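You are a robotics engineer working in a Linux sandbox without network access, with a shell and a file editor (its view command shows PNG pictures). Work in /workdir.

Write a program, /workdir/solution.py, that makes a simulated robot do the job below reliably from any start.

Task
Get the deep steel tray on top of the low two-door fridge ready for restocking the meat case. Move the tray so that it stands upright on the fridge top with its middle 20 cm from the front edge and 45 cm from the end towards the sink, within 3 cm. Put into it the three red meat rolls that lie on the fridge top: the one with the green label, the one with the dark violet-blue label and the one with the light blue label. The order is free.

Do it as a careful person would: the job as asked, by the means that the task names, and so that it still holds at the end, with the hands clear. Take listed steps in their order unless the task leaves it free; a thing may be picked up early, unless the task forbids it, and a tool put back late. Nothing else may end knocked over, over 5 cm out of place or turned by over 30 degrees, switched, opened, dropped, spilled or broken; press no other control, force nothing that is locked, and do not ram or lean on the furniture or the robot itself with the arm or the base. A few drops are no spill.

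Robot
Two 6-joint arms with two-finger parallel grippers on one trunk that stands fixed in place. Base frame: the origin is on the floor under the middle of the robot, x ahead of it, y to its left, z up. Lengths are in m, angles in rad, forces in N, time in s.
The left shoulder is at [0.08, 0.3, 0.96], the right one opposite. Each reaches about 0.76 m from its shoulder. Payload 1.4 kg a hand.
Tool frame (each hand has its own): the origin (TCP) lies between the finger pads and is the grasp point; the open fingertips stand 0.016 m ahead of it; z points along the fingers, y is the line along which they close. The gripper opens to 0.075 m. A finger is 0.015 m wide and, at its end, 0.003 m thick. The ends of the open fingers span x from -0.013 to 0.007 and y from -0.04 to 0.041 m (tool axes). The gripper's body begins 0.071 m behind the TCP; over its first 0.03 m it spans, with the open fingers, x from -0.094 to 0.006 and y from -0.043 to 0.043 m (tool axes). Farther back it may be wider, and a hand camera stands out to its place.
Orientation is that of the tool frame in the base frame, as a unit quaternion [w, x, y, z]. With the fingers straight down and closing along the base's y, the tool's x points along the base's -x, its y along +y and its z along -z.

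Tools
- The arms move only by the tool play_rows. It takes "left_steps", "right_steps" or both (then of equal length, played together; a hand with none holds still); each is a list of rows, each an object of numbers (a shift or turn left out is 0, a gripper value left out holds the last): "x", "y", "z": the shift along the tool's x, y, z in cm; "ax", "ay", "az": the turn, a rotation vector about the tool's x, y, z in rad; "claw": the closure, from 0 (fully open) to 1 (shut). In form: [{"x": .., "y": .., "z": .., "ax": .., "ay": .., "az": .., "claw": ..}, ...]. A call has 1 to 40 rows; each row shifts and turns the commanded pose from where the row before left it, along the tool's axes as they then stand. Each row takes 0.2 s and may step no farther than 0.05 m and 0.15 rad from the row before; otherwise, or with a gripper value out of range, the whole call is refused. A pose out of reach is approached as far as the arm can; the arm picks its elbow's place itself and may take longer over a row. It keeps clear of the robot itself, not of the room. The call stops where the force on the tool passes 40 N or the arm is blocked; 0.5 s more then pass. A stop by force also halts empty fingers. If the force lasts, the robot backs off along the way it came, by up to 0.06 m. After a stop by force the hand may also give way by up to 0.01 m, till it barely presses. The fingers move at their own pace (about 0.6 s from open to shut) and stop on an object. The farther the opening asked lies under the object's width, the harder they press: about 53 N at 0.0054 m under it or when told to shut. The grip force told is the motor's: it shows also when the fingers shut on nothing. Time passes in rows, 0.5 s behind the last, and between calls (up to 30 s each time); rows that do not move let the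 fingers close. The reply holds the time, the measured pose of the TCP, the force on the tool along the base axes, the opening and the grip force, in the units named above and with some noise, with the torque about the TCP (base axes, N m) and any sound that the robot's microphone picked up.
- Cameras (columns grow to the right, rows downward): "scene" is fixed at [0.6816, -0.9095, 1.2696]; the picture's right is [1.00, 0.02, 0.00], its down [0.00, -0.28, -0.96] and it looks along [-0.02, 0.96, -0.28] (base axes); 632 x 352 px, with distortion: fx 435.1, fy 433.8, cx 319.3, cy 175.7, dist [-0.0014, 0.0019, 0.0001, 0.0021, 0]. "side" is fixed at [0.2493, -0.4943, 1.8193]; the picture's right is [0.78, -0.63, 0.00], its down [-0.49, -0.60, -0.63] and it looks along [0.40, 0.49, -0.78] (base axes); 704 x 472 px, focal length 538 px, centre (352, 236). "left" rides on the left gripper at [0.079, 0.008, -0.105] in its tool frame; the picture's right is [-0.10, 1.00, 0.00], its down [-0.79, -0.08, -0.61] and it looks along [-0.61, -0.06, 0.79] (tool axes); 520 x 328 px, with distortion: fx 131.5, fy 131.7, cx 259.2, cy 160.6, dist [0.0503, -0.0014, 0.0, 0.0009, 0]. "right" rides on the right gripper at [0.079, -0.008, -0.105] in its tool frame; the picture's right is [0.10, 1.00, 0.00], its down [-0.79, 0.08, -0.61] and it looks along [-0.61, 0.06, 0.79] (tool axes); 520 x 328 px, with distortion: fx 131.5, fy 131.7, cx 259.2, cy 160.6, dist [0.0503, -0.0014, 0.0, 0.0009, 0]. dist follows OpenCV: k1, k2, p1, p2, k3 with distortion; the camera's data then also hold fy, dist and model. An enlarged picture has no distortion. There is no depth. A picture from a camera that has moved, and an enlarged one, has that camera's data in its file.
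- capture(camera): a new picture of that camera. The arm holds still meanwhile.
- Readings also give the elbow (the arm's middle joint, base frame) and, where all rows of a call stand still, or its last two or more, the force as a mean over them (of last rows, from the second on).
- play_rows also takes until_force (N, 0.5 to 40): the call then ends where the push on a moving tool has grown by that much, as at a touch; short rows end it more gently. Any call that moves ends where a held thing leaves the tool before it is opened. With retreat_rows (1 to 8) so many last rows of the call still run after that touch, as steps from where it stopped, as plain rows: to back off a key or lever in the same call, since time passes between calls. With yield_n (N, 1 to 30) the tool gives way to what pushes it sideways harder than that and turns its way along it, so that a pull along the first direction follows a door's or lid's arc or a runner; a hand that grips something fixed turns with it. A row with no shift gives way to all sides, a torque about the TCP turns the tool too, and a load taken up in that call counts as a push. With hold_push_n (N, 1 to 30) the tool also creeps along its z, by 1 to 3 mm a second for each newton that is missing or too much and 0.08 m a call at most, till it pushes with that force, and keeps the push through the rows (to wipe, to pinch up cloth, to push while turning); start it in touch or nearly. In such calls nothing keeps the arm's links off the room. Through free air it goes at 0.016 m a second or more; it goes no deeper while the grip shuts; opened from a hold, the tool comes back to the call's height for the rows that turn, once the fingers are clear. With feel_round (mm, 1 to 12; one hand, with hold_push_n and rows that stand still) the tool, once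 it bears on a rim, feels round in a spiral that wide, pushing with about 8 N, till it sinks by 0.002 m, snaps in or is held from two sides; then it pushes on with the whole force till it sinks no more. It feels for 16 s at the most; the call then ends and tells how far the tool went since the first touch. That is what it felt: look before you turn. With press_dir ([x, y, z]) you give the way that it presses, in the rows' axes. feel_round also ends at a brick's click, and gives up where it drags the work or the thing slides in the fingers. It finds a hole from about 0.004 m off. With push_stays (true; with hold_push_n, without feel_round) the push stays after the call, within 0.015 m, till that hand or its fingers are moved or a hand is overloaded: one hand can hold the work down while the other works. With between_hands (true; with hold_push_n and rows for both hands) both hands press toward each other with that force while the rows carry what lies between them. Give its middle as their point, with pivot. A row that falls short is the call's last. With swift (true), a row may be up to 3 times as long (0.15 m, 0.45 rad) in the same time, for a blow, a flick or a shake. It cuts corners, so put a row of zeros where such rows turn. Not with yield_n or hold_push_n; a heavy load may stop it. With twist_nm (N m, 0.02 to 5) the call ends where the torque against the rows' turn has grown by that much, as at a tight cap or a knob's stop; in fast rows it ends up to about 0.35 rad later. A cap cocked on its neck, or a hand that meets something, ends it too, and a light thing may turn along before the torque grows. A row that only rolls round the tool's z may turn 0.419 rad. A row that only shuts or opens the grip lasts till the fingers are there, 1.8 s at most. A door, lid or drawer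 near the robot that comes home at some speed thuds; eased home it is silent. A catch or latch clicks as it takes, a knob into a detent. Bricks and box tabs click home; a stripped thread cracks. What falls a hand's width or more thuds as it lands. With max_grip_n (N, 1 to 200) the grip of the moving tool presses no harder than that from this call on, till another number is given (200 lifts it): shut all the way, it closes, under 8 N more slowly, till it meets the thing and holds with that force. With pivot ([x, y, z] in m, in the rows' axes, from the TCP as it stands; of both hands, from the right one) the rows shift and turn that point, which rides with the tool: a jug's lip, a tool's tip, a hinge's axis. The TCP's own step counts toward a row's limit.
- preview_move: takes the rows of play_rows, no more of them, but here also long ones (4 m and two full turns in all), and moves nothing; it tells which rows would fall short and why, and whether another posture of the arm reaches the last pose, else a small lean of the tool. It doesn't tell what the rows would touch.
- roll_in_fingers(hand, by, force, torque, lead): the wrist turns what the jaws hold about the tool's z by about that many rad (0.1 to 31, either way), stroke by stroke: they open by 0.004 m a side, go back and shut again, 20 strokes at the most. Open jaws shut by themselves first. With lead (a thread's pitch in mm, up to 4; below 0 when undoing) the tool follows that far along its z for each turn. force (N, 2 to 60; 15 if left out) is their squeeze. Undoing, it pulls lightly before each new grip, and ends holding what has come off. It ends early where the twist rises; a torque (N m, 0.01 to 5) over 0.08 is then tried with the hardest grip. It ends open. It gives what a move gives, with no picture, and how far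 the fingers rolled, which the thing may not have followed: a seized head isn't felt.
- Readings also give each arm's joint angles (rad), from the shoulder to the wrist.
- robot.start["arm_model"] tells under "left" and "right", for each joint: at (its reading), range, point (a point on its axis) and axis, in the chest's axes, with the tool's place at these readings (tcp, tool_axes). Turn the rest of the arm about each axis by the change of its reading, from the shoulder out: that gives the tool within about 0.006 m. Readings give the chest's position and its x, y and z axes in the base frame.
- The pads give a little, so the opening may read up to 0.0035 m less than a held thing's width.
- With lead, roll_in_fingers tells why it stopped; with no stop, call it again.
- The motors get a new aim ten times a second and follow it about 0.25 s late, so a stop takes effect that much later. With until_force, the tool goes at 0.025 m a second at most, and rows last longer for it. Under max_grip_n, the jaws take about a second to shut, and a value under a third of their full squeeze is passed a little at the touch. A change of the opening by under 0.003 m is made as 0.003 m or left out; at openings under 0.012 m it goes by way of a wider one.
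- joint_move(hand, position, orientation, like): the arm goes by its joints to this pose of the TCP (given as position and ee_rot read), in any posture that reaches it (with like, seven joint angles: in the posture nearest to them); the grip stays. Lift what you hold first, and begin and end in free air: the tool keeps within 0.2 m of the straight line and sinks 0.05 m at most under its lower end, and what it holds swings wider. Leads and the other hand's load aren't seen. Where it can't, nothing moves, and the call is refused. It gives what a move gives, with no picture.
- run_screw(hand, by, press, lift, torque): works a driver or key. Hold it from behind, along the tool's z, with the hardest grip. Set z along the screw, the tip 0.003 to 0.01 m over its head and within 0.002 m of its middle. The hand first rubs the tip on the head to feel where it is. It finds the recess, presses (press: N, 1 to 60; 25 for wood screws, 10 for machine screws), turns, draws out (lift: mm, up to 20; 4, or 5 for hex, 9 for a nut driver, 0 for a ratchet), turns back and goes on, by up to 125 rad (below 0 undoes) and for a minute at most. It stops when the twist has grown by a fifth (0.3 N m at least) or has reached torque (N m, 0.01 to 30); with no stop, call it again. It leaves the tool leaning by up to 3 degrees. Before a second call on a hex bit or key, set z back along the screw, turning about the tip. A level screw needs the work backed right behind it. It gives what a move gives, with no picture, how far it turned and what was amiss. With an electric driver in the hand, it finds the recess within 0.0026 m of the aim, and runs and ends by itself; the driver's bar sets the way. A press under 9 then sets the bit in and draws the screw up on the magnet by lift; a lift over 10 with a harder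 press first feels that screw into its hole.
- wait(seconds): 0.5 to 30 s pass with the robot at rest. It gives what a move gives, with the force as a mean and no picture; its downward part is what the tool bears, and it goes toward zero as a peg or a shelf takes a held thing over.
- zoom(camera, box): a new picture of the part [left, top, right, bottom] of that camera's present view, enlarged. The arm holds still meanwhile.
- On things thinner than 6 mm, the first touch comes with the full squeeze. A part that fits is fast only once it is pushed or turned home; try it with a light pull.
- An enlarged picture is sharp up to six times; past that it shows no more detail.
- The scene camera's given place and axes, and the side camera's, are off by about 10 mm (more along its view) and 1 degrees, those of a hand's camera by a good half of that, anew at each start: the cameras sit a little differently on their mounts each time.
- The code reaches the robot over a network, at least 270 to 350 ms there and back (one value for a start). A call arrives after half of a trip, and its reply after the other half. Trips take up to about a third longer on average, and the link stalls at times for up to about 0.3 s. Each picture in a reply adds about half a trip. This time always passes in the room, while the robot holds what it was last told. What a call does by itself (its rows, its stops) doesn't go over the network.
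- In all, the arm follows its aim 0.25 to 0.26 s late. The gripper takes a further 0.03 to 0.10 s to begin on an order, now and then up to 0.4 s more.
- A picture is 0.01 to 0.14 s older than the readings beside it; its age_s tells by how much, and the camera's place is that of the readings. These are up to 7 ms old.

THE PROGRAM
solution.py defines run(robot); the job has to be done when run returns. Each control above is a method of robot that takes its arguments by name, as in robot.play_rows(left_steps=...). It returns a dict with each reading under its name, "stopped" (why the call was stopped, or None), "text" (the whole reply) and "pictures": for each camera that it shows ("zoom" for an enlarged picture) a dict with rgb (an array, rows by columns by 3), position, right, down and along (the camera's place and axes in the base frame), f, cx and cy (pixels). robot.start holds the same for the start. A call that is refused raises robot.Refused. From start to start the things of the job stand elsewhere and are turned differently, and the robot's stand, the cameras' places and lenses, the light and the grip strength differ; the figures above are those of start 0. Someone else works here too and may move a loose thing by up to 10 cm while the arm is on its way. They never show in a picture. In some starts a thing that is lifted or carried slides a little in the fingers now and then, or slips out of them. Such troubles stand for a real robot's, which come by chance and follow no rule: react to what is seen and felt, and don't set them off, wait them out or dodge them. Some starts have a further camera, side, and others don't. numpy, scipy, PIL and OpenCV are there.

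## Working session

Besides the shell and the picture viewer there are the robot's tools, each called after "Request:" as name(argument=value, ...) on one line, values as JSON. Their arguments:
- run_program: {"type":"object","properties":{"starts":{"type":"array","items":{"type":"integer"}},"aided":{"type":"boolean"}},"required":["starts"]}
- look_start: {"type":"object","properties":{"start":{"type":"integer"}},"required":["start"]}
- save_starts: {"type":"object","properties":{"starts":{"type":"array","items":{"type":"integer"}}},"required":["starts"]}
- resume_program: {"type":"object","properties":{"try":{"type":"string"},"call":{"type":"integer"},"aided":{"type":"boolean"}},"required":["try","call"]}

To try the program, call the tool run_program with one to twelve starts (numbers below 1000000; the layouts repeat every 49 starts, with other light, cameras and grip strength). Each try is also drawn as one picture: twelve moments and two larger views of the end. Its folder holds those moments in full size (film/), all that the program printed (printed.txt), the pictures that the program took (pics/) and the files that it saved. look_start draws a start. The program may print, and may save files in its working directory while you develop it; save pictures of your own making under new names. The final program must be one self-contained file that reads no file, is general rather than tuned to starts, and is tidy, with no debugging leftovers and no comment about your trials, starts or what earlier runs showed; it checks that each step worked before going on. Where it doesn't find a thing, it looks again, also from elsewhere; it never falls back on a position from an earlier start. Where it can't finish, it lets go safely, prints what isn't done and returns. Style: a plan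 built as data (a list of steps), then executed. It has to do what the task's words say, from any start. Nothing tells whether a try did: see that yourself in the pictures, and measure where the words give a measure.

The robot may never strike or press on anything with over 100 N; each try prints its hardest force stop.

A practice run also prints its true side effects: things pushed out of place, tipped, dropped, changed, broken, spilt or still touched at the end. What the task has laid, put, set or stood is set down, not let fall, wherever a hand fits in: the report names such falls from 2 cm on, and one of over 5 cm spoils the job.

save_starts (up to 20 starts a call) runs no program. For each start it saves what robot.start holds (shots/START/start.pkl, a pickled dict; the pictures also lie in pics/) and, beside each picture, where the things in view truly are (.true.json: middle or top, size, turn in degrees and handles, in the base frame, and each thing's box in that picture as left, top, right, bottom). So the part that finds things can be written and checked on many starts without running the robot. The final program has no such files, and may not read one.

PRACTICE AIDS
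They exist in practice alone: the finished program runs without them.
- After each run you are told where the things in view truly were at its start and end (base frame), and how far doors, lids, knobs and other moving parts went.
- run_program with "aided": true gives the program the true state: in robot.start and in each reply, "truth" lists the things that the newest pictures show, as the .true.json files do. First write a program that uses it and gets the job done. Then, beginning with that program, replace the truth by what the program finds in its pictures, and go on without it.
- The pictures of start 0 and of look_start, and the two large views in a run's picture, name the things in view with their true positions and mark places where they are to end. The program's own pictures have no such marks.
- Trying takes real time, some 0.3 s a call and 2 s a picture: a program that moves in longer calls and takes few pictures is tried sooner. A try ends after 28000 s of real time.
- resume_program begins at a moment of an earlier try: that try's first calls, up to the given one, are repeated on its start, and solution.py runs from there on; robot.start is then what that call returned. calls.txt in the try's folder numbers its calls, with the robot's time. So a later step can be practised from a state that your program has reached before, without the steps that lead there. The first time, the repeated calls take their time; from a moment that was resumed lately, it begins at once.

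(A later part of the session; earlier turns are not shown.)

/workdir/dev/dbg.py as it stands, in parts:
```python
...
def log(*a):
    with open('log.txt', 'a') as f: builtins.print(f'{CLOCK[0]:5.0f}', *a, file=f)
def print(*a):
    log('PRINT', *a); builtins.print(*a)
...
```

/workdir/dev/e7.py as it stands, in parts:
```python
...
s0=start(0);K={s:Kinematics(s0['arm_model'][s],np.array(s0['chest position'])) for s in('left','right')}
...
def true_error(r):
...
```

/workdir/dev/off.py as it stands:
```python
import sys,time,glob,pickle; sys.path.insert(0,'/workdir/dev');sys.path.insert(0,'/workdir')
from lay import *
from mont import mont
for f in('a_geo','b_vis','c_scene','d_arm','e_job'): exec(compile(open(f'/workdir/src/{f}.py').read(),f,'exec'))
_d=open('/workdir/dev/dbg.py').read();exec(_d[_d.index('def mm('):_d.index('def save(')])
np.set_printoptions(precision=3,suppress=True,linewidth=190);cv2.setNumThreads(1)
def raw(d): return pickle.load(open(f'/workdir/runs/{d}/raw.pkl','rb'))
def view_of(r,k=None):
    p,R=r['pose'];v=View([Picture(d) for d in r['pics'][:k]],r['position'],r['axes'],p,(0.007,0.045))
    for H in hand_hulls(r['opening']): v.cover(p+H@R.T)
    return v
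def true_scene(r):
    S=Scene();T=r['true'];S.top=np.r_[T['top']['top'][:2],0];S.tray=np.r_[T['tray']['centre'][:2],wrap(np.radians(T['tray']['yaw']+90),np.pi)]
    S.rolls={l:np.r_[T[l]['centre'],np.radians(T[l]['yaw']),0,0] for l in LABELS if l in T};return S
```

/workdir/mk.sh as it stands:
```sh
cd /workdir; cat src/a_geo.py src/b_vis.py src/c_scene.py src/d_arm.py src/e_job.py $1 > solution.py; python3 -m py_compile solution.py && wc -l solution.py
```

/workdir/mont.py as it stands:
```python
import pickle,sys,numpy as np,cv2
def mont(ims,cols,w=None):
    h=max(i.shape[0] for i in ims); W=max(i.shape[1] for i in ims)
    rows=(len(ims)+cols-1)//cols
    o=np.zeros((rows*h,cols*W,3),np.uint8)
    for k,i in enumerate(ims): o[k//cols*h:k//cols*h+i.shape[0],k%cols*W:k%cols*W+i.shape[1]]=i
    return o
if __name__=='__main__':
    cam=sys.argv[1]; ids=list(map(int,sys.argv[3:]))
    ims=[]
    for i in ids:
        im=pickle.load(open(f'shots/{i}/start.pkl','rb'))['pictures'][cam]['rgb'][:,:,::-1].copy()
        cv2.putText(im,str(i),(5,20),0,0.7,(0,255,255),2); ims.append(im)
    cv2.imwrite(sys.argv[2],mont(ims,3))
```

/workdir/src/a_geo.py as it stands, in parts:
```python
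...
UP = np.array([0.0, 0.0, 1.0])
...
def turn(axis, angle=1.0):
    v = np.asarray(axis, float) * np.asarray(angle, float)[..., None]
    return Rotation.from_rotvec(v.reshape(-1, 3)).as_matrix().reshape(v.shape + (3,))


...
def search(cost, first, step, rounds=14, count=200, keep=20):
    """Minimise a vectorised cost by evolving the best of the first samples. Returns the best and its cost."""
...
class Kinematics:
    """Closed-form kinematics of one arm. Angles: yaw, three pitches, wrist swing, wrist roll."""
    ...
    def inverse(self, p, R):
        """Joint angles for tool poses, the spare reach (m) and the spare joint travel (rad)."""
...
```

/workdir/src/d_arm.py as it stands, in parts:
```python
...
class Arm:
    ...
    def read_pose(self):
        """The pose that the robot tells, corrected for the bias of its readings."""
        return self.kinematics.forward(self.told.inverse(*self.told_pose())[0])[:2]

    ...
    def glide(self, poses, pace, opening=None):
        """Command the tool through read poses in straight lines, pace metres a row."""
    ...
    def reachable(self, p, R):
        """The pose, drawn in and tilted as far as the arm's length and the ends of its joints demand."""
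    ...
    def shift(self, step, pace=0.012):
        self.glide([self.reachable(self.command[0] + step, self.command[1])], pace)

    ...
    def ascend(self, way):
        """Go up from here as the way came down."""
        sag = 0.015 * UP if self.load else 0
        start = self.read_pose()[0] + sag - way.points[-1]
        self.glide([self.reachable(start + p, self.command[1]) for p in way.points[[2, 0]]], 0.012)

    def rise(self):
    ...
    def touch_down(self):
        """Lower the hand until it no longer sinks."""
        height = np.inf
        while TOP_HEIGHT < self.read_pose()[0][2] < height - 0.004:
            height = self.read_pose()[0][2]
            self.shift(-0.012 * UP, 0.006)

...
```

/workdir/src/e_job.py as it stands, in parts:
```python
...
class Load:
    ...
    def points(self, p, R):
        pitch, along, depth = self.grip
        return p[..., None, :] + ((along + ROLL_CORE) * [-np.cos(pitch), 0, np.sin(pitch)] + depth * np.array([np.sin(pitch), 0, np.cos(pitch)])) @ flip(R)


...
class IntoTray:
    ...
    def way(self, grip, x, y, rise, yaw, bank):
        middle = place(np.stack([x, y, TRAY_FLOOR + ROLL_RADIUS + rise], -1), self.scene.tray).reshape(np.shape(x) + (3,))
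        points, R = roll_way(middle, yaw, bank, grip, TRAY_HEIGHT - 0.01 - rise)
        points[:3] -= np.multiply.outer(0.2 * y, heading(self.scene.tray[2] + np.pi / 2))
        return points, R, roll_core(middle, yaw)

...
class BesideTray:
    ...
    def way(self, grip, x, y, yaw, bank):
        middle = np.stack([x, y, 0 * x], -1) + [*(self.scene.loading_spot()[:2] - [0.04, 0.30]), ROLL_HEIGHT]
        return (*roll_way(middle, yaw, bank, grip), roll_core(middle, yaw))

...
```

```bash
cd /workdir; head -22 runs/018_start10/log.txt | cut -c1-220; for d in runs/018_*; do echo $d; grep -E " load | touch | BEAR|  ! " $d/log.txt | cut -c1-160; done
```

```text
   11   grip left 0.0 28.7
   24   grip right 0.0 20.6
   82 BEARINGS True left [ 0.5 -0.1 -0.1 -3.9 -1.6  2.7][-11   1   1] right [ 0.  -0.2  0.6 -2.5  1.2  0.5][ 7  0 -8] top e[4 2]0.0
   82    shares ['0.63', '0.62', '0.60', '0.68', '0.56', '0.75', '0.68', '0.67']
   96 SURVEY d01 #9  tray[577 326]0e[ 2 -1]0 g[ 619 -256]52,s12,q0.45e[ 3 -2 -1]0 v[496 -51]143,s12,q0.36e[ 4 -1  0]0 l[ 806 -233]-39,s10,q0.41e[1 1 0]-1
   96 MOVE TRAY [542 300]
  116   tray d02 #10  tray[576 325]0e[ 1 -1]0 0.62
  123   down left [3.072, 0.781, 0.065, -0.08, -0.206, 1.0] miss [1 0 0] 0 cmd [-1  0 -5]
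  125   grip left 0.0 43.6
  125 PRINT While bringing the tray within easy reach: the left hand didn't get the tray's rim
  141 SURVEY d03 #12  tray[516 287]0e[ 3 -1]0 g[ 616 -256]52,s15,q0.45e[ 1 -2  0]0 v[496 -50]142,s11,q0.35e[ 4 -1  1]-1 l[ 807 -234]-40,s15,q0.41e[2 1 0]-2
  141 TAKE left violet-blue IntoTray
  158   roll d04 #13  v[493 -46]142,s14,q0.52e[2 3 0]-1 arm [ 4  5 -4] [0 0 0]
  167   down left [0.498, 0.002, -0.0, -1.135, -0.043, 0.025, 0.085, 0.0, 0.422, 0.167] miss [ 1 -1  2] 1 cmd [ 2  1 -7]
  170   grip left 0.0629 46.3
  179   tray d05 #14  tray[517 284]0e[ 4 -4]0 0.62
  179   load arm [ 7 -3 -4] pitch 0 q0.22 e[ 4 -2  1]1 0.0626
  185   tray d06 #15  tray[516 284]-1e[ 4 -3]-1 0.63
  185   load arm [ 6 -2 -4] pitch 0 q0.24 e[4 0 0]0 0.0626
  194   down left [0.025, 0.086, 0.0, 0.409, 0.171] miss [-2  0 10] 2 cmd [12  6 14]
  195   touch 915 912 cmd -12 [6.7, -1.8, 5.0]
  197   open left [533 370 916] [ 4 -3 10] 0.075
runs/018_start10
   82 BEARINGS True left [ 0.5 -0.1 -0.1 -3.9 -1.6  2.7][-11   1   1] right [ 0.  -0.2  0.6 -2.5  1.2  0.5][ 7  0 -8] top e[4 2]0.0
  179   load arm [ 7 -3 -4] pitch 0 q0.22 e[ 4 -2  1]1 0.0626
  185   load arm [ 6 -2 -4] pitch 0 q0.24 e[4 0 0]0 0.0626
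  195   touch 915 912 cmd -12 [6.7, -1.8, 5.0]
  257   touch 905 905 cmd -12 [0.6, -0.9, -1.0]
  307   load arm [-1  2  6] pitch -1 q0.09 e[1 1 4]0 0.0614
  318   touch 922 915 cmd -24 [3.7, 0.8, 5.1]
  377   touch 903 903 cmd -12 [4.2, 1.5, -1.5]
  430   load arm [-7 -2 -2] pitch 0 q0.20 e[-1  0 -1]0 0.0617
  442   touch 929 910 cmd -36 [4.5, -0.9, 6.3]
runs/018_start27
   78 BEARINGS True left [ 0.9  0.7 -1.2  2.7 -0.8 -0.7][2 2 0] right [-0.4  0.1 -1.2 -0.5  1.6 -1.4][-4 -7  0] top e[-1 -1]0.4
  164   load arm [-4 -3  4] pitch -3 q0.07 e[0 2 4]1 0.0616
  173   touch 912 909 cmd -12 [6.1, 0.7, 5.3]
  231   touch 908 908 cmd -12 [-0.7, -1.4, 2.5]
  280   load arm [0 0 0] pitch 0 q0.00 e[-2  8 -5]1 0.0616
  290   touch 913 900 cmd -24 [3.9, -1.8, 6.9]
  405   touch 907 906 cmd -12 [0.1, -0.3, 2.5]
  455   load arm [-2  3 -4] pitch -1 q0.24 e[ 3  6 -7]0 0.062
  465   touch 941 934 cmd -24 [1.7, 4.7, 8.5]
runs/018_start39
   79 BEARINGS True left [-0.5  0.4 -0.2 -1.7  0.7 -1.6][-1 -2 -2] right [-0.5  0.4  0.5 -1.6 -0.4 -2.4][-14  -3   3] top e[ 6 -9]-0.5
  164   load arm [3 1 2] pitch 0 q0.27 e[ 6  6 -3]0 0.0623
  175   touch 914 902 cmd -24 [3.5, -0.2, 5.8]
  236   touch 914 895 cmd -36 [4.8, 4.6, 5.4]
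  287   load arm [5 0 5] pitch 1 q0.37 e[ 5  4 -2]-2 0.0617
  298   touch 909 902 cmd -24 [3.8, 0.9, 6.7]
  414   touch 903 902 cmd -12 [-2.0, -1.7, 1.6]
  466   load arm [2 1 0] pitch -1 q0.50 e[ 4  6 -1]0 0.0619
  476   touch 910 904 cmd -24 [4.1, -0.7, 8.5]
runs/018_start44
   83 BEARINGS True left [-0.3  0.2  0.3 -3.9  0.6 -0.6][-17   3   0] right [-0.2 -0.3 -0.3  3.2  0.3  1.3][ 7 -1 -8] top e[-5  1]-0.2
  173   load arm [7 1 5] pitch 0 q-0.07 e[6 7 2]0 0.0625
  184   touch 920 910 cmd -24 [4.3, -0.5, 3.3]
  243   touch 914 902 cmd -36 [5.3, 3.7, 4.6]
  293   load arm [ 6  0 -5] pitch 0 q0.32 e[ 5  3 -1]1 0.062
  304   touch 920 908 cmd -24 [0.4, 1.2, 3.2]
  420   touch 903 901 cmd -12 [-3.1, -2.0, 0.7]
  474   load arm [1 0 5] pitch -1 q0.18 e[0 1 3]0 0.062
  485   touch 919 912 cmd -24 [6.7, 3.1, 4.3]
runs/018_start7
   79 BEARINGS True left [ 0.4  0.5 -0.9 -1.4 -1.  -1.6][-2  5 -2] right [-0.   0.2 -0.5  2.  -0.2  1.1][ 1 -4  5] top e[ 2 -2]-0.0
  185   load arm [0 1 2] pitch -1 q0.02 e[ 4 10 -3]-1 0.0623
  194   touch 910 908 cmd -12 [4.4, -3.3, 3.8]
  254   touch 915 896 cmd -36 [5.8, 5.5, 7.1]
  306   load arm [-6  2 -4] pitch -1 q0.41 e[ 5  8 -4]1 0.0618
  316   touch 912 901 cmd -24 [3.2, 1.2, 5.4]
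  381   touch 912 912 cmd -12 [0.4, -0.4, 1.5]
  434   load arm [-6  2 -5] pitch -3 q0.56 e[3 8 0]0 0.0614
  445   touch 912 904 cmd -24 [5.0, 0.4, 7.4]
runs/018_start9
   76 BEARINGS True left [ 0.4  0.2 -1.1 -1.4 -1.   0. ][-14   5  -2] right [ 0.5  0.   1.4  0.5 -0.7 -2.7][ 9  6 -3] top e[-1  2]0.2
  179   load arm [-1  6  6] pitch -2 q0.15 e[3 7 2]2 0.0615
  189   touch 913 906 cmd -24 [1.3, 1.3, 6.7]
  247   touch 913 899 cmd -24 [3.0, 3.4, 3.3]
  296   load arm [-1 -3  8] pitch -1 q0.12 e[0 2 3]0 0.0615
  306   touch 914 907 cmd -24 [2.6, 0.1, 7.2]
  378   touch 897 897 cmd -12 [-0.1, -0.7, 0.3]
  428   load arm [0 2 9] pitch -3 q0.16 e[0 5 4]1 0.0615
  437   touch 913 909 cmd -12 [6.2, 1.8, 5.1]
```

```bash
cd /workdir && tail -32 runs/018_start27/log.txt | cut -c1-220
```

```text
  335   grip right 0.062 42.0
  339   slide [-98 -22   0] [-98 -20  -1] [ 0 -1  0]
  342   open right [ 677 -164  910] [2 0 1] 0.0749
  358 SURVEY d14 #27  tray[437 299]-1e[ 1 -1]0 g[434 366]-2,s34,q0.48e[ 1  1 -2]-1 v[435 225]2,s-4,q0.45e[ 1 -1 -2]0 l[ 706 -116]61,s8,q0.44e[ 5 -1  0]3
  358 TAKE right light blue BesideTray
  380   roll d15 #28  l[ 711 -111]60,s16,q0.51e[10  4  0]2 arm [ 0  0 -4] [0 0 1]
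  387   down right [0.89, 0.0, 0.0, 1.956, -0.427, 0.0, -0.0, 0.797, 0.019] miss [ 0 -2  1] 1 cmd [ -2   4 -11]
  389   grip right 0.0628 43.1
  403   down right [-0.0, 0.0, 0.797, 0.019] miss [0 0 6] 2 cmd [11 13 19]
  405   touch 907 906 cmd -12 [0.1, -0.3, 2.5]
  407   open right [403   5 906] [ 0 -2  0] 0.0749
  420 SURVEY d16 #30  tray[437 299]-1e[ 1 -1]0 g[433 364]-1,s31,q0.47e[ 0  0 -1]0 v[436 227]1,s-3,q0.44e[ 2  0 -3]-1 l[393  -1]45,s36,q0.39e[ 3 -1  0]0
  420 TAKE left light blue IntoTray
  435   roll d17 #31  l[392   0]44,s37,q0.64e[2 0 0]-1 arm [-1 -9  1] [ 0  0 -1]
  444   down left [0.263, -0.0, 0.007, 0.236, -0.162, -0.008, -0.011, 0.02, 0.033, -0.345] miss [-1  1 -4] 0 cmd [ 1  1 -1]
  446   grip left 0.062 41.9
  455   tray d18 #32  tray[435 288]-1e[ -1 -11]0 0.50
  455   load arm [-2  3 -4] pitch -1 q0.24 e[ 3  6 -7]0 0.062
  463   down left [-0.008, -0.01, 0.019, 0.025, -0.342] miss [-2  2 10] 1 cmd [ 4 -5  6]
  465   touch 941 934 cmd -24 [1.7, 4.7, 8.5]
  468   open left [430 280 938] [0 4 0] 0.0749
  480 SURVEY d19 #34  tray[437 299]-1e[ 1 -1]0 g[433 364]-2,s33,q0.48e[ 0  1 -2]-1 v[438 191]-1,s43,q0.39e[ 2  1 -2]0 l[425 266]3,s57,q0.56e[ 0 -2 -1]0
  480 MOVE TRAY [497 129]
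  494   tray d20 #35  tray[437 298]-1e[ 1 -1]0 0.61
  499   down left [1.697, 0.66, -0.518, 0.167, 0.036, 1.0] miss [-1  0  2] 0 cmd [0 0 0]
  502   grip left 0.0179 53.8
  502   tray d21 #36  tray[437 297]-1e[ 1 -1]0 0.61
  509   slide [  60 -169    0] [  58 -167   -1] [-1  1 -1]
  512   open left [441 290 963] [-1 -1 -2] 0.0749
  523 SURVEY d22 #38  tray[488 131]-3e[ 1 -2]0 g[489 198]-3,s42,q0.47e[ 3  1 -2]0 v[488  17]-3,s35,q0.42e[ 5 -6 -8]0 l[476  99]1,s61,q0.44e[ 1 -2  1]1
  523 PRINT The tray is at its place with the three rolls in it.
  523 cpu 99
```

```bash
cd /workdir && python3 - <<'E'
def sub(f,a,b,n=1):
    s=open(f).read(); assert s.count(a)>=1,(f,a); assert n==0 or s.count(a)==n,(f,a,s.count(a)); open(f,'w').write(s.replace(a,b))
A,B,C,D,E=[f'src/{n}.py' for n in('a_geo','b_vis','c_scene','d_arm','e_job')]
sub(D,'''        """Go up from here as the way came down."""
        sag = 0.015 * UP if self.load else 0
        start = self.read_pose()[0] + sag - way.points[-1]
        self.glide([self.reachable(start + p, self.command[1]) for p in way.points[[2, 0]]], 0.012)
''','''        """Draw back along the fingers, then go up as the way came down."""
        start = self.read_pose()[0] + (0.015 * UP if self.load else 0)
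        self.glide([self.reachable(start + step, self.command[1]) for step in (-0.04 * way.axes[:, 2], way.points[0] - way.points[-1])], 0.012)
''')
sub(D,'''        """Lower the hand until it no longer sinks."""
        height = np.inf
''','''        """Take up the joints' friction, then lower the hand until it no longer sinks."""
        self.shift(-0.012 * UP, 0.006)
        height = np.inf
''')
E
sh mk.sh dev/dbg.py; cat > dev/res.py <<'E'
import sys,glob,re
for d in sorted(glob.glob(f'/workdir/runs/{sys.argv[1]}_start*')):
    L=open(d+'/log.txt').read().split('\n');print(d.split('/')[-1])
    for l in L:
        if re.search(sys.argv[2] if len(sys.argv)>2 else r'PRINT While|  ! |MISSING|Trace|Not done',l): print('  ',l[:200])
E
```

```text
1372 solution.py
```

Request:
run_program(starts=[12,13,15,17,18,19,21,25], aided=true)

```text
start 12: the program ran to its end; ended at 1092 s after 477 calls; force stops 0; side effects: top navy roll was dropped, not set down; one-pound ground sirloin roll was let fall 11 cm into its place; picture: runs/019_start12/film.png
truly, at the start (base frame, m): steel pan middle [0.664, 0.235, 0.92], turned -90.0 degrees; bench fridge top top [0.648, 0.13, 0.87], turned -90.0 degrees; one-pound lean beef roll middle [0.542, -0.242, 0.901], turned 82.0 degrees; one-pound ground sirloin roll middle [0.387, -0.234, 0.901], turned 168.0 degrees; one-pound ground round roll middle [0.783, -0.219, 0.901], turned 16.0 degrees; log card middle [0.5, 0.76, 0.88], turned -86.0 degrees; right bench fridge door middle [0.32, -0.093, 0.546], turned to 0.0 degrees (shut 0.0, open 105.0)
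truly, at the end (base frame, m): steel pan middle [0.492, 0.16, 0.92], turned -89.0 degrees; bench fridge top top [0.648, 0.13, 0.87], turned -90.0 degrees; one-pound lean beef roll middle [0.495, 0.247, 0.905], turned 1.0 degrees; one-pound ground sirloin roll middle [0.466, 0.089, 0.905], turned 179.0 degrees; one-pound ground round roll middle [0.515, 0.158, 0.905], turned 6.0 degrees
truly, parts that move: right bench fridge door turns from 0 (shut) to 105 (open) degrees: 0 at the start, 0 to 0 on the way, 0 at the end; left bench fridge door turns from 0 (shut) to 105 (open) degrees: 0 at the start, 0 to 0 on the way, 0 at the end
While putting the roll with the violet-blue label into the tray: the left arm was stopped: stopped in row 1 (left hand): the held thing left the tool; the commanded pose is now the measured one
While putting the roll with the light blue label into the tray: something is in the right hand's way
While putting the roll with the light blue label into the tray: something is in the right hand's way
Not done: setting the tray at its place

start 13: the program ran to its end; ended at 501 s after 228 calls; force stops 0; side effects: none; picture: runs/019_start13/film.png
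truly, at the start (base frame, m): steel pan middle [0.58, 0.191, 0.92], turned -90.0 degrees; bench fridge top top [0.648, 0.13, 0.87], turned -90.0 degrees; one-pound lean beef roll middle [0.469, -0.25, 0.901], turned 10.0 degrees; one-pound ground sirloin roll middle [0.526, -0.055, 0.901], turned 4.0 degrees; one-pound ground round roll middle [0.728, -0.153, 0.901], turned 139.0 degrees; left bench fridge door middle [0.32, 0.353, 0.546], turned to 0.0 degrees (shut 0.0, open 105.0); right bench fridge door middle [0.32, -0.093, 0.546], turned to 0.0 degrees (shut 0.0, open 105.0)
truly, at the end (base frame, m): steel pan middle [0.494, 0.136, 0.92], turned -90.0 degrees; bench fridge top top [0.648, 0.13, 0.87], turned -90.0 degrees; one-pound lean beef roll middle [0.49, 0.225, 0.905], turned -5.0 degrees; one-pound ground sirloin roll middle [0.493, 0.036, 0.905], turned -2.0 degrees; one-pound ground round roll middle [0.507, 0.115, 0.905], turned 179.0 degrees
truly, parts that move: left bench fridge door turns from 0 (shut) to 105 (open) degrees: 0 at the start, 0 to 0 on the way, 0 at the end; right bench fridge door turns from 0 (shut) to 105 (open) degrees: 0 at the start, 0 to 0 on the way, 0 at the end
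The tray is at its place with the three rolls in it.

start 15: the program ran to its end; ended at 607 s after 266 calls; force stops 0; side effects: none; picture: runs/019_start15/film.png
truly, at the start (base frame, m): steel pan middle [0.648, 0.294, 0.92], turned -90.0 degrees; bench fridge top top [0.698, 0.13, 0.87], turned -90.0 degrees; one-pound lean beef roll middle [0.561, -0.26, 0.901], turned 145.0 degrees; one-pound ground sirloin roll middle [0.514, -0.047, 0.901], turned -140.0 degrees; one-pound ground round roll middle [0.765, -0.192, 0.901], turned -77.0 degrees; left bench fridge door middle [0.37, 0.353, 0.546], turned to 0.0 degrees (shut 0.0, open 105.0); right bench fridge door middle [0.37, -0.093, 0.546], turned to 0.0 degrees (shut 0.0, open 105.0)
truly, at the end (base frame, m): steel pan middle [0.551, 0.135, 0.92], turned -88.0 degrees; bench fridge top top [0.698, 0.13, 0.87], turned -90.0 degrees; one-pound lean beef roll middle [0.542, 0.221, 0.905], turned 176.0 degrees; one-pound ground sirloin roll middle [0.546, 0.032, 0.905], turned -172.0 degrees; one-pound ground round roll middle [0.543, 0.104, 0.905], turned -171.0 degrees
truly, parts that move: left bench fridge door turns from 0 (shut) to 105 (open) degrees: 0 at the start, 0 to 0 on the way, 0 at the end; right bench fridge door turns from 0 (shut) to 105 (open) degrees: 0 at the start, 0 to 0 on the way, 0 at the end; lid release turns from 0 (shut) to 14 (open) degrees: -0 at the start, -0 to -0 on the way, -0 at the end
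The tray is at its place with the three rolls in it.

start 17: the program ran to its end; ended at 437 s after 202 calls; force stops 0; side effects: none; picture: runs/019_start17/film.png
truly, at the start (base frame, m): steel pan middle [0.647, 0.197, 0.92], turned -90.0 degrees; bench fridge top top [0.698, 0.13, 0.87], turned -90.0 degrees; one-pound lean beef roll middle [0.476, -0.132, 0.901], turned 103.0 degrees; one-pound ground sirloin roll middle [0.373, -0.117, 0.901], turned -89.0 degrees; one-pound ground round roll middle [0.723, -0.218, 0.901], turned 137.0 degrees; left bench fridge door middle [0.37, 0.353, 0.546], turned to 0.0 degrees (shut 0.0, open 105.0); right bench fridge door middle [0.37, -0.093, 0.546], turned to 0.0 degrees (shut 0.0, open 105.0)
truly, at the end (base frame, m): steel pan middle [0.545, 0.132, 0.92], turned -93.0 degrees; bench fridge top top [0.698, 0.13, 0.87], turned -90.0 degrees; one-pound lean beef roll middle [0.562, 0.226, 0.905], turned 169.0 degrees; one-pound ground sirloin roll middle [0.537, 0.034, 0.905], turned 0.0 degrees; one-pound ground round roll middle [0.539, 0.115, 0.905], turned 177.0 degrees
truly, parts that move: left bench fridge door turns from 0 (shut) to 105 (open) degrees: 0 at the start, 0 to 0 on the way, 0 at the end; right bench fridge door turns from 0 (shut) to 105 (open) degrees: 0 at the start, 0 to 0 on the way, 0 at the end
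The tray is at its place with the three rolls in it.

start 18: the program ran to its end; ended at 499 s after 225 calls; force stops 0; side effects: none; picture: runs/019_start18/film.png
truly, at the start (base frame, m): steel pan middle [0.65, 0.229, 0.92], turned -90.0 degrees; bench fridge top top [0.698, 0.08, 0.87], turned -90.0 degrees; one-pound lean beef roll middle [0.585, -0.298, 0.901], turned -103.0 degrees; one-pound ground sirloin roll middle [0.559, -0.114, 0.901], turned 162.0 degrees; one-pound ground round roll middle [0.774, -0.239, 0.901], turned -149.0 degrees; left bench fridge door middle [0.37, 0.303, 0.546], turned to 0.0 degrees (shut 0.0, open 105.0); right bench fridge door middle [0.37, -0.143, 0.546], turned to 0.0 degrees (shut 0.0, open 105.0)
truly, at the end (base frame, m): steel pan middle [0.543, 0.084, 0.92], turned -93.0 degrees; bench fridge top top [0.698, 0.08, 0.87], turned -90.0 degrees; one-pound lean beef roll middle [0.538, -0.013, 0.905], turned -180.0 degrees; one-pound ground sirloin roll middle [0.546, 0.167, 0.905], turned -175.0 degrees; one-pound ground round roll middle [0.539, 0.069, 0.905], turned 178.0 degrees
truly, parts that move: left bench fridge door turns from 0 (shut) to 105 (open) degrees: 0 at the start, 0 to 0 on the way, 0 at the end; right bench fridge door turns from 0 (shut) to 105 (open) degrees: 0 at the start, 0 to 0 on the way, 0 at the end; lid release turns from 0 (shut) to 14 (open) degrees: -0 at the start, -0 to -0 on the way, -0 at the end
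The tray is at its place with the three rolls in it.

start 19: the program ran to its end; ended at 619 s after 291 calls; force stops 0; side effects: none; picture: runs/019_start19/film.png
truly, at the start (base frame, m): steel pan middle [0.588, 0.217, 0.92], turned -90.0 degrees; bench fridge top top [0.648, 0.08, 0.87], turned -90.0 degrees; one-pound lean beef roll middle [0.474, -0.267, 0.901], turned -88.0 degrees; one-pound ground sirloin roll middle [0.359, -0.085, 0.901], turned -3.0 degrees; one-pound ground round roll middle [0.695, -0.28, 0.901], turned 94.0 degrees
truly, at the end (base frame, m): steel pan middle [0.494, 0.089, 0.92], turned -92.0 degrees; bench fridge top top [0.648, 0.08, 0.87], turned -90.0 degrees; one-pound lean beef roll middle [0.495, 0.165, 0.905], turned 176.0 degrees; one-pound ground sirloin roll middle [0.494, -0.009, 0.905], turned 1.0 degrees; one-pound ground round roll middle [0.496, 0.067, 0.905], turned 175.0 degrees
truly, parts that move: lid release turns from 0 (shut) to 14 (open) degrees: -0 at the start, -0 to -0 on the way, -0 at the end; left bench fridge door turns from 0 (shut) to 105 (open) degrees: 0 at the start, 0 to 0 on the way, 0 at the end; right bench fridge door turns from 0 (shut) to 105 (open) degrees: 0 at the start, 0 to 0 on the way, 0 at the end
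While bringing the tray within easy reach: the left hand didn't get the tray's rim
While bringing the tray within easy reach: the left arm was stopped: stopped in row 4 (left hand): the held thing left the tool; the commanded pose is now the measured one
While bringing the tray within easy reach: the left hand didn't get the tray's rim
The tray is at its place with the three rolls in it.

start 21: the program ran to its end; ended at 572 s after 250 calls; force stops 0; side effects: none; picture: runs/019_start21/film.png
truly, at the start (base frame, m): steel pan middle [0.728, 0.188, 0.92], turned -90.0 degrees; bench fridge top top [0.698, 0.13, 0.87], turned -90.0 degrees; one-pound lean beef roll middle [0.599, -0.188, 0.901], turned -83.0 degrees; one-pound ground sirloin roll middle [0.413, -0.128, 0.901], turned 67.0 degrees; one-pound ground round roll middle [0.772, -0.165, 0.901], turned 59.0 degrees; left bench fridge door middle [0.37, 0.353, 0.546], turned to 0.0 degrees (shut 0.0, open 105.0); right bench fridge door middle [0.37, -0.093, 0.546], turned to 0.0 degrees (shut 0.0, open 105.0)
truly, at the end (base frame, m): steel pan middle [0.55, 0.14, 0.92], turned -89.0 degrees; bench fridge top top [0.698, 0.13, 0.87], turned -90.0 degrees; one-pound lean beef roll middle [0.543, 0.231, 0.905], turned 172.0 degrees; one-pound ground sirloin roll middle [0.551, 0.046, 0.905], turned -177.0 degrees; one-pound ground round roll middle [0.549, 0.145, 0.905], turned -5.0 degrees
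truly, parts that move: left bench fridge door turns from 0 (shut) to 105 (open) degrees: 0 at the start, 0 to 0 on the way, 0 at the end; right bench fridge door turns from 0 (shut) to 105 (open) degrees: 0 at the start, 0 to 0 on the way, 0 at the end; lid release turns from 0 (shut) to 14 (open) degrees: -0 at the start, -0 to -0 on the way, -0 at the end
The tray is at its place with the three rolls in it.

start 25: the program ran to its end; ended at 438 s after 195 calls; force stops 0; side effects: none; picture: runs/019_start25/film.png
truly, at the start (base frame, m): steel pan middle [0.511, 0.21, 0.92], turned -91.0 degrees; bench fridge top top [0.698, 0.13, 0.87], turned -90.0 degrees; one-pound lean beef roll middle [0.53, -0.133, 0.901], turned 65.0 degrees; one-pound ground sirloin roll middle [0.387, -0.103, 0.901], turned 79.0 degrees; one-pound ground round roll middle [0.7, -0.209, 0.901], turned -153.0 degrees; left bench fridge door middle [0.37, 0.353, 0.546], turned to 0.0 degrees (shut 0.0, open 105.0); right bench fridge door middle [0.37, -0.093, 0.546], turned to 0.0 degrees (shut 0.0, open 105.0)
truly, at the end (base frame, m): steel pan middle [0.546, 0.135, 0.92], turned -89.0 degrees; bench fridge top top [0.698, 0.13, 0.87], turned -90.0 degrees; one-pound lean beef roll middle [0.54, 0.222, 0.905], turned -6.0 degrees; one-pound ground sirloin roll middle [0.544, 0.044, 0.905], turned -178.0 degrees; one-pound ground round roll middle [0.54, 0.123, 0.905], turned -179.0 degrees
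truly, parts that move: left bench fridge door turns from 0 (shut) to 105 (open) degrees: 0 at the start, 0 to 0 on the way, 0 at the end; right bench fridge door turns from 0 (shut) to 105 (open) degrees: 0 at the start, 0 to 0 on the way, 0 at the end; lid release turns from 0 (shut) to 14 (open) degrees: -0 at the start, -0 to -0 on the way, -0 at the end
The tray is at its place with the three rolls in it.
```

```bash
cd /workdir; cut -c1-230 runs/019_start12/log.txt
```

```text
    9   grip left 0.0 22.3
   21   grip right 0.0 22.1
   82 BEARINGS True left [ 0.1  0.2  1.7  0.3 -0.8  0.2][ 1 -5 -2] right [0.4 0.1 0.4 3.6 0.4 1.7][ 1 -4  5] top e[-9  0]0.2
   82    shares ['0.58', '0.65', '0.49', '0.76', '0.51', '0.64', '0.63', '0.64']
   97 SURVEY d01 #9  tray[654 234]0e[-1 -1]0 g[ 534 -244]82,s11,q0.48e[ 2 -2  1]0 v[ 381 -238]167,s12,q0.43e[ 3 -4  1]-1 l[ 774 -220]16,s10,q0.46e[ 0 -1  0]0
   97 MOVE TRAY [428 299]
  119   tray d02 #10  tray[654 234]0e[-1 -1]0 0.61
  126   down left [3.306, -0.316, 2.472, -0.016, -0.256, 1.0] miss [-1 -1  3] 1 cmd [ 2  1 -2]
  129   grip left 0.0165 56.2
  129   tray d03 #11  tray[652 232]1e[-3 -3]1 0.60
  138   slide [-224   67    0] [-223   69    1] [ 0 -2  0]
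  141   open left [308 339 970] [ 2 -1  0] 0.0748
  158 SURVEY d04 #13  tray[435 300]0e[ 1 -1]0 g[ 535 -244]82,s12,q0.48e[ 3 -2  2]0 v[ 381 -237]167,s12,q0.44e[ 3 -3  2]-1 l[ 775 -219]15,s11,q0.46e[1 0 0]-1
  158 TAKE left violet-blue IntoTray
  174   roll d05 #14  v[ 374 -237]166,s25,q0.50e[-4 -3  0]-2 arm [ 2  6 -9] [1 0 0]
  183   down left [0.314, 0.001, 0.008, -0.193, -0.612, 0.006, -0.096, 0.0, -0.025, -0.201] miss [ 1 -1  1] 1 cmd [-2 -5 -4]
  186   grip left 0.0616 44.6
  198    ! stopped in row 1 (left hand): the held thing left the tool; the commanded pose is now the measured one
  198 PRINT While putting the roll with the violet-blue label into the tray: the left arm was stopped: stopped in row 1 (left hand): the held thing left the tool; the commanded pose is now the measured one
  200   open left [ 435  230 1046] [0 0 0] 0.075
  212 SURVEY d06 #16  tray[434 300]0e[1 0]0 g[ 537 -244]83,s10,q0.48e[ 4 -2  0]1 v[410 230]180,s-2,q0.26e[ 5  0 -2]3 l[ 775 -218]16,s12,q0.46e[1 1 0]0
  212 TAKE right green BesideTray
  235   roll d07 #17  g[ 527 -242]82,s10,q0.46e[-6  0  0]0 arm [-2 -6  2] [ 0 -2  0]
  244   down right [0.189, -0.0, 0.0, 2.447, -0.121, -0.0, 0.0, 0.771, -0.001] miss [-1  1 -3] 0 cmd [-1  1 -1]
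  247   grip right 0.0614 44.7
  258   down right [0.0, 0.0, 0.771, -0.0] miss [ 0 -1 12] 2 cmd [ 3  4 10]
  261   touch 913 899 cmd -24 [4.1, 4.8, 3.4]
  263   open right [388   0 899] [ 0 -1  0] 0.075
  348 SURVEY d08 #23  tray[434 300]0e[1 0]0 g[393  -6]44,s12,q0.47e[ 2 -2  0]0 v[409 229]177,s10,q0.39e[ 4 -1 -2]0 l[ 776 -220]16,s12,q0.45e[ 2 -1 -1]0
  348 TAKE left green IntoTray
  368   roll d09 #24  g[396 -16]44,s11,q0.51e[  4 -12   0]0 arm [ 2  6 -1] [0 2 0]
  377   down left [0.198, -0.0, -0.0, 0.126, -0.118, -0.0, 0.09, 0.0, -0.025, 0.23] miss [0 1 1] 0 cmd [ 7 -2 -7]
  380   grip left 0.0616 44.3
  389   tray d10 #25  tray[432 297]0e[-1 -3]0 0.61
  389   load arm [-1  4  3] pitch 0 q0.13 e[-1 -1  4]0 0.0616
  398   down left [-0.0, 0.09, 0.0, -0.019, 0.23] miss [-1 -2  8] 1 cmd [7 4 7]
  401   touch 913 907 cmd -24 [3.2, -1.0, 9.4]
  403   open left [432 381 904] [ 1  0 -4] 0.0746
  416 SURVEY d11 #27  tray[434 300]0e[1 0]0 g[440 389]-1,s36,q0.48e[ 2  2 -2]-1 v[409 230]178,s-9,q0.23e[ 4  0 -1]1 l[ 776 -220]16,s8,q0.44e[ 2 -1  0]0
  416 TAKE right light blue BesideTray
  436   roll d12 #28  l[ 779 -217]15,s21,q0.55e[5 2 0]-1 arm [ 0 -4 -4] [-1  1 -1]
  446   down right [1.0, 0.007, 0.004, 0.485, -0.601, 0.0, -0.0, 0.769, -0.024] miss [ 6 -7 10] 3 cmd [-12  16 -29]
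  446 PRINT While putting the roll with the light blue label into the tray: something is in the right hand's way
  461 SURVEY d13 #30  tray[434 300]0e[1 0]0 g[440 389]-1,s35,q0.48e[ 2  2 -2]-1 v[411 230]-179,s-2,q0.23e[ 6  0 -3]4 l[ 767 -214]11,s28,q0.39e[-2 -1  2]-1
  461 TAKE right light blue BesideTray
  480   roll d14 #31  l[ 768 -216]10,s-13,q0.52e[ 0 -3  0]-2 arm [-6 -6 -3] [-1  0  0]
  485   roll d15 #32  l[ 777 -213]10,s3,q0.50e[8 0 0]-2 arm [ 0 -1 -6] [-1  1  0]
  494   down right [1.0, 0.007, 0.008, -0.16, -0.717, 0.0, -0.0, 0.648, 0.08] miss [ 3 -4 12] 2 cmd [ -9   5 -33]
  494 PRINT While putting the roll with the light blue label into the tray: something is in the right hand's way
  509 SURVEY d16 #34  tray[434 300]0e[1 0]0 g[439 390]-3,s43,q0.48e[1 3 0]-3 v[409 230]179,s2,q0.23e[ 4  0 -1]2 l[ 773 -211]10,s27,q0.39e[ 5  2 -3]-1
  509 TAKE right light blue NoneType
  524   roll d17 #35  l[ 767 -210]11,s25,q0.43e[-1  3  0]0 arm [-5 -7 -5] [-1  0 -2]
  531   down right [0.882, 0.055, 0.0, 1.346, -0.0] miss [ 2 -4 -1] 1 cmd [-4 12 -3]
  534   grip right 0.0631 43.7
  539   slide [-99 -12   0] [-101   -8   -3] [2 0 2]
  542   open right [ 618 -226  900] [-2  2 -1] 0.075
  556 SURVEY d18 #37  tray[434 301]0e[1 1]0 g[438 389]-1,s37,q0.48e[1 2 1]-1 v[410 230]179,s-9,q0.24e[ 5  0 -2]2 l[ 674 -218]11,s9,q0.46e[1 0 1]1
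  556 TAKE right light blue BesideTray
  573   roll d19 #38  l[ 674 -216]10,s2,q0.49e[1 2 0]0 arm [-7 -5 -5] [-1  0 -1]
  581   down right [0.734, 0.0, 0.0, 1.449, -0.002, 0.0, -0.0, 0.769, -0.001] miss [ 2 -3  2] 1 cmd [-1  3 -4]
  583   grip right 0.0627 44.3
  599   down right [-0.0, 0.0, 0.769, -0.001] miss [0 0 6] 2 cmd [12 12 15]
  602   touch 908 906 cmd -24 [-1.4, -1.1, 5.1]
  604   open right [400  12 906] [ 1  0 -4] 0.0748
  618 SURVEY d20 #40  tray[434 300]0e[1 0]0 g[440 389]-1,s38,q0.49e[ 2  2 -1]-1 v[409 230]179,s-7,q0.23e[ 4  0 -1]2 l[404   3]44,s13,q0.55e[2 0 1]1
  618 TAKE left light blue IntoTray
  634   roll d21 #41  l[407  -2]44,s6,q0.65e[ 4 -5  0]1 arm [-2 12  2] [1 0 0]
  643   down left [0.254, 0.0, 0.0, -0.159, -0.12, -0.0, 0.01, 0.0, -0.01, 0.029] miss [-2  2  1] 0 cmd [ 8 -3 -4]
  646   grip left 0.0614 45.6
  655   tray d22 #42  tray[426 291]2e[-7 -9]2 0.53
  655   load arm [ -7   1 -16] pitch 4 q0.24 e[-6 -5  0]0 0.0609
  660   tray d23 #43  tray[425 290]1e[ -8 -10]1 0.54
  660   load arm [ -5   4 -16] pitch 1 q0.25 e[-5 -4  0]0 0.0609
  669   down left [0.02, 0.01, 0.0, 0.12, 0.049] miss [ 1 -2  6] 1 cmd [8 3 8]
  672   touch 912 903 cmd -24 [3.4, -1.7, 7.4]
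  675   open left [450 296 919] [ 1  0 -1] 0.075
  688 SURVEY d24 #45  tray[434 300]0e[1 0]0 g[440 390]-1,s38,q0.47e[ 2  3 -1]-1 v[409 230]179,s-8,q0.24e[ 4  0 -1]2 l[456 297]3,s33,q0.55e[ 0 -1  0]-2
  688 MOVE TRAY [489 129]
  705   tray d25 #46  tray[434 298]0e[ 1 -2]0 0.54
  711   down left [-2.104, 0.581, -0.385, 0.594, -0.234, 1.0] miss [-2  2 -2] 0 cmd [ 3 -1 -3]
  713   grip left 0.0207 56.0
  713   tray d26 #47  tray[434 298]0e[ 1 -3]0 0.52
  723   slide [  55 -168    0] [  53 -154    4] [11 -1  2]
  726   open left [536 -11 967] [-4  1 -6] 0.0748
  741 SURVEY d27 #49  tray[483 160]1e[ 1 -1]0 g[486 249]0,s42,q0.46e[1 2 1]-1 v[460  88]178,s8,q0.36e[ 4 -2 -1]-1 l[505 159]7,s37,q0.55e[0 0 1]1
  741 MOVE TRAY [489 129]
  757   tray d28 #50  tray[484 159]1e[ 2 -2]0 0.49
  763   down left [-2.029, 0.283, -1.127, 0.585, -0.141, 1.0] miss [1 0 3] 1 cmd [ 5  0 -6]
  766   grip left 0.0189 56.0
  766   tray d29 #51  tray[483 159]1e[ 2 -2]0 0.48
  772   slide [  5 -30   0] [  2 -13   2] [9 2 1]
  775   open left [514 -11 968] [-4  1 -6] 0.075
  787 SURVEY d30 #53  tray[484 160]1e[2 0]0 g[486 246]1,s33,q0.45e[ 0 -1  1]0 v[461  87]178,s7,q0.36e[ 5 -2 -2]-1 l[505 158]6,s38,q0.53e[0 0 1]0
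  787 MOVE TRAY [489 129]
  802   tray d31 #54  tray[484 159]1e[ 2 -1]0 0.51
  809   down left [-1.789, 0.273, 0.438, 0.582, -0.14, 1.0] miss [ 1  0 -1] 0 cmd [ 3  1 -4]
  812   grip left 0.0196 55.6
  812   tray d32 #55  tray[484 159]1e[ 2 -1]0 0.49
  818   slide [  5 -29   0] [  1 -13   1] [9 2 0]
  822   open left [513 -12 964] [ -4   1 -10] 0.075
  832 SURVEY d33 #57  tray[484 160]1e[2 0]0 g[487 247]2,s37,q0.45e[1 0 0]1 v[462  88]179,s10,q0.36e[ 6 -1 -4]0 l[504 158]6,s37,q0.53e[-1  0  3]0
  832 MOVE TRAY [489 129]
  847   tray d34 #58  tray[484 160]1e[2 0]0 0.48
  854   down left [-1.849, 0.248, 0.278, 0.577, -0.142, 1.0] miss [-1  0 -4] 0 cmd [ 5  0 -2]
  857   grip left 0.0198 56.1
  857   tray d35 #59  tray[484 159]1e[ 2 -1]0 0.48
  863   slide [  5 -29   0] [  1 -11   1] [9 2 1]
  866   open left [512  -8 961] [-4  1 -5] 0.0748
  876 SURVEY d36 #61  tray[483 160]1e[2 0]0 g[484 246]2,s35,q0.46e[-2 -1  3]1 v[461  88]179,s6,q0.37e[ 5 -1 -2]0 l[505 158]7,s37,q0.54e[0 0 2]1
  876 MOVE TRAY [489 129]
  889   tray d37 #62  tray[484 160]1e[2 0]0 0.49
  897   down left [-1.181, 0.235, -0.019, 0.578, -0.139, 1.0] miss [ 1  0 -1] 0 cmd [ 4  2 -5]
  899   grip left 0.0196 55.5
  899   tray d38 #63  tray[484 160]1e[2 0]0 0.48
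  906   slide [  5 -30   0] [  2 -12   1] [9 2 0]
  909   open left [511 -10 963] [-2  0 -4] 0.075
  919 SURVEY d39 #65  tray[484 160]1e[2 0]0 g[485 248]2,s39,q0.46e[-1  1  1]1 v[461  87]179,s10,q0.38e[ 5 -2 -3]0 l[504 158]7,s37,q0.53e[-1  0  3]1
  919 MOVE TRAY [489 129]
  933   tray d40 #66  tray[484 160]1e[2 0]0 0.49
  939   down left [-2.096, 0.249, 0.144, 0.577, -0.14, 1.0] miss [ 0  1 -1] 0 cmd [ 4  0 -7]
  942   grip left 0.0198 56.2
  942   tray d41 #67  tray[484 160]1e[2 0]0 0.48
  949   slide [  5 -30   0] [  2 -10   1] [9 2 1]
  952   open left [511  -8 961] [-2  1 -5] 0.0748
  964 SURVEY d42 #69  tray[484 160]1e[2 0]0 g[486 247]1,s37,q0.46e[0 0 1]0 v[463  88]179,s7,q0.38e[ 6 -1 -3]0 l[504 158]8,s31,q0.56e[-1  0  2]2
  964 MOVE TRAY [489 129]
  978   tray d43 #70  tray[484 160]1e[2 0]0 0.49
  984   down left [-1.033, 0.253, 0.994, 0.578, -0.142, 1.0] miss [ 0  0 -1] 0 cmd [ 4  1 -7]
  987   grip left 0.0196 55.9
  987   tray d44 #71  tray[484 160]1e[ 2 -1]0 0.48
  993   slide [  5 -31   0] [  1 -13   1] [9 2 1]
  996   open left [511 -10 965] [ -3   0 -11] 0.0746
 1006 SURVEY d45 #73  tray[484 160]1e[ 2 -1]0 g[487 247]0,s36,q0.46e[ 1  0 -1]-1 v[461  88]178,s7,q0.37e[ 4 -2 -2]-1 l[505 158]7,s34,q0.54e[ 1 -1  2]1
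 1006 MOVE TRAY [489 129]
 1020   tray d46 #74  tray[484 160]1e[ 2 -1]0 0.49
 1026   down left [-0.801, 0.226, -1.027, 0.573, -0.14, 1.0] miss [1 0 2] 1 cmd [ 2  1 -6]
 1029   grip left 0.0191 56.0
 1029   tray d47 #75  tray[484 160]1e[ 2 -1]0 0.49
 1035   slide [  5 -30   0] [  1 -11   1] [10  1  1]
 1038   open left [510  -8 967] [-4  2 -2] 0.075
 1048 SURVEY d48 #77  tray[484 160]2e[2 0]1 g[486 247]1,s36,q0.46e[1 0 0]0 v[463  87]178,s10,q0.38e[ 7 -2 -3]-1 l[505 158]8,s37,q0.55e[-1  0  1]2
 1048 MOVE TRAY [489 129]
 1062   tray d49 #78  tray[484 160]1e[3 0]0 0.49
 1068   down left [-1.377, 0.222, -0.566, 0.571, -0.141, 1.0] miss [2 1 2] 1 cmd [ 0 -2 -7]
 1071   grip left 0.0191 56.4
 1071   tray d50 #79  tray[484 160]1e[2 0]0 0.49
 1077   slide [  5 -31   0] [  1 -13   3] [9 2 1]
 1081   open left [510 -11 968] [-4  2 -6] 0.0748
 1091 SURVEY d51 #81  tray[484 160]2e[1 0]1 g[485 247]1,s36,q0.45e[0 0 1]0 v[463  87]-180,s11,q0.36e[ 6 -2 -3]1 l[505 158]7,s37,q0.54e[ 0 -1  2]1
 1091 PRINT Not done: setting the tray at its place
 1091 cpu 181
```

```bash
cd /workdir && head -42 runs/019_start19/log.txt | cut -c1-200
```

```text
   10   grip left 0.0 29.2
   19   grip right 0.0 28.0
   79 BEARINGS True left [-0.7  0.5  1.5 -0.9  1.6  0.3][ -1   2 -10] right [-0.7  0.1 -1.1 -0.1  1.7  0.3][-5 -7  2] top e[1 2]0.2
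   79    shares ['0.63', '0.55', '0.56', '0.65', '0.52', '0.58', '0.62', '0.58']
   94 SURVEY d01 #9  tray[589 219]0e[0 0]0 g[ 478 -265]-88,s5,q0.46e[3 0 1]0 v[361 -83]-3,s16,q0.48e[1 0 0]0 l[ 700 -280]95,s6,q0.49e[ 5 -2  1]1
   94 MOVE TRAY [438 299]
  106   tray d02 #10  tray[590 217]0e[ 1 -2]0 0.60
  112   down left [-2.892, -0.585, -2.481, 0.028, 0.22, 1.0] miss [0 0 2] 1 cmd [ 1  1 -5]
  114   grip left 0.0 41.4
  114 PRINT While bringing the tray within easy reach: the left hand didn't get the tray's rim
  122 SURVEY d03 #12  tray[592 219]0e[-1  0]0 g[ 478 -265]-88,s10,q0.47e[4 0 0]0 v[362 -84]-2,s13,q0.46e[ 2 -1  0]1 l[ 701 -280]95,s6,q0.48e[ 6 -2  0]1
  122 MOVE TRAY [438 299]
  135   tray d04 #13  tray[594 216]0e[ 1 -3]0 0.61
  140   down left [2.546, -0.558, -1.017, 0.028, 0.224, 1.0] miss [2 0 2] 0 cmd [ 1  0 -6]
  143   grip left 0.0166 54.1
  143   tray d05 #14  tray[595 217]-1e[ 1 -3]0 0.56
  146    ! stopped in row 4 (left hand): the held thing left the tool; the commanded pose is now the measured one
  146 PRINT While bringing the tray within easy reach: the left arm was stopped: stopped in row 4 (left hand): the held thing left the tool; the commanded pose is now the measured one
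  155 SURVEY d06 #16  tray[595 219]-1e[-1 -1]0 g[ 477 -265]-88,s9,q0.47e[3 0 1]0 v[361 -83]-3,s12,q0.47e[1 0 3]0 l[ 701 -278]95,s5,q0.47e[5 0 2]1
  155 MOVE TRAY [438 299]
  167   tray d07 #17  tray[597 219]0e[ 1 -1]1 0.62
  175   down left [3.304, -0.533, -1.105, 0.024, 0.226, 1.0] miss [-3  0 12] 1 cmd [  5   0 -23]
  177   grip left 0.0 41.6
  177 PRINT While bringing the tray within easy reach: the left hand didn't get the tray's rim
  185 SURVEY d08 #19  tray[558 256]0e[-1  0]0 g[ 478 -265]-89,s9,q0.46e[3 0 1]-1 v[360 -83]-4,s12,q0.47e[0 0 3]-1 l[ 701 -279]95,s6,q0.47e[ 5 -1  0]1
  185 MOVE TRAY [438 299]
  197   tray d09 #20  tray[560 255]0e[ 1 -1]0 0.63
  204   down left [2.762, -0.378, -1.317, -0.001, 0.198, 1.0] miss [0 0 1] 0 cmd [ 0  2 -4]
  207   grip left 0.0166 54.0
  207   tray d10 #21  tray[561 255]0e[ 1 -1]1 0.58
  214   slide [-123   44    0] [-124   47    2] [-2 -4 -2]
  216   open left [307 348 965] [ 1  0 -4] 0.075
  225 SURVEY d11 #23  tray[439 297]-2e[ 1 -1]0 g[ 478 -265]-89,s9,q0.46e[3 0 1]-1 v[361 -83]-2,s15,q0.46e[1 0 0]1 l[ 700 -279]95,s6,q0.46e[ 4 -1  1]1
  225 TAKE left violet-blue IntoTray
  240   roll d12 #24  v[356 -84]-2,s3,q0.48e[-4 -1  0]1 arm [14  0 20] [ 2 -1  0]
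  246   roll d13 #25  v[351 -83]-2,s6,q0.38e[-9  0  0]1 arm [16  3 12] [-1 -3  2]
  255   down left [0.223, 0.0, 0.0, -1.355, -0.137, 0.0, -0.092, 0.0, -0.008, -0.224] miss [-1  0 -2] 0 cmd [ 1  1 -6]
  257   grip left 0.0624 41.8
  266   tray d14 #26  tray[440 296]-2e[ 2 -3]0 0.55
  266   load arm [24  1 13] pitch -3 q0.03 e[ 2  1 -2]-1 0.0624
  271   tray d15 #27  tray[439 296]-2e[ 2 -2]0 0.55
  271   load arm [25  3 13] pitch 0 q0.04 e[ 3  1 -2]-1 0.0624
```

```bash
cd /workdir && export OMP_NUM_THREADS=1 OPENBLAS_NUM_THREADS=1; python3 - <<'E'
import cv2,sys;sys.path.insert(0,'.')
from mont import mont
ims=[cv2.resize(cv2.imread(f'runs/019_start12/{n}.jpg'),(780,492)) for n in('d26_tray','d35_tray','d22_tray','d05_roll')]
cv2.imwrite('/tmp/a.png',mont(ims,2))
E
cat > dev/e16.py <<'E'
# true camera poses of the hover views and lookout views of calibrated runs
__name__='x'
exec(open('/workdir/dev/e7.py').read())
import re,os
def one(d):
    if os.path.exists(f'/tmp/h_{d}.pkl'): return
    R=raw(d);line=next(l for l in open(f'/workdir/runs/{d}/log.txt') if 'BEARINGS' in l);out=[]
    nums=[np.array(x.split(),float) for x in re.findall(r'\[([^\]]*)\]',line)]
    B={}
    for s,(a,b) in zip(('left','right'),((0,1),(2,3))):
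        B[s]=Kinematics(s0['arm_model'][s],np.array(s0['chest position']));B[s].bias=np.r_[np.radians(nums[a]),nums[b]/1000]
    for k,r in enumerate(R):
        if r['load'] or (k>=8 and len(r['pics'])>1): continue
        q=(K if k<8 else B)[r['side']].inverse(*r['pose'])[0]
        try: v,S,l=true_error(r)
        except Exception as e: continue
        out.append(dict(d=d,k=k,side=r['side'],q=q,p=r['pose'][0]+v.error[:3],R=turn(v.error[3:])@r['pose'][1],l=l,bias=B[r['side']].bias,top=S.top,found=R[9]['scene'][0]))
    pickle.dump(out,open(f'/tmp/h_{d}.pkl','wb'))
from multiprocessing import Process
ds=[p.split('/')[-1] for p in sorted(glob.glob('/workdir/runs/01[789]_*'))]
def many(ds):
    for d in ds: one(d)
P=[Process(target=many,args=(ds[k::2],)) for k in(0,1)]
[p.start() for p in P];[p.join() for p in P]
E
time python3 dev/e16.py
```

```text
real	1m44.096s
user	3m19.499s
sys	0m1.633s
```

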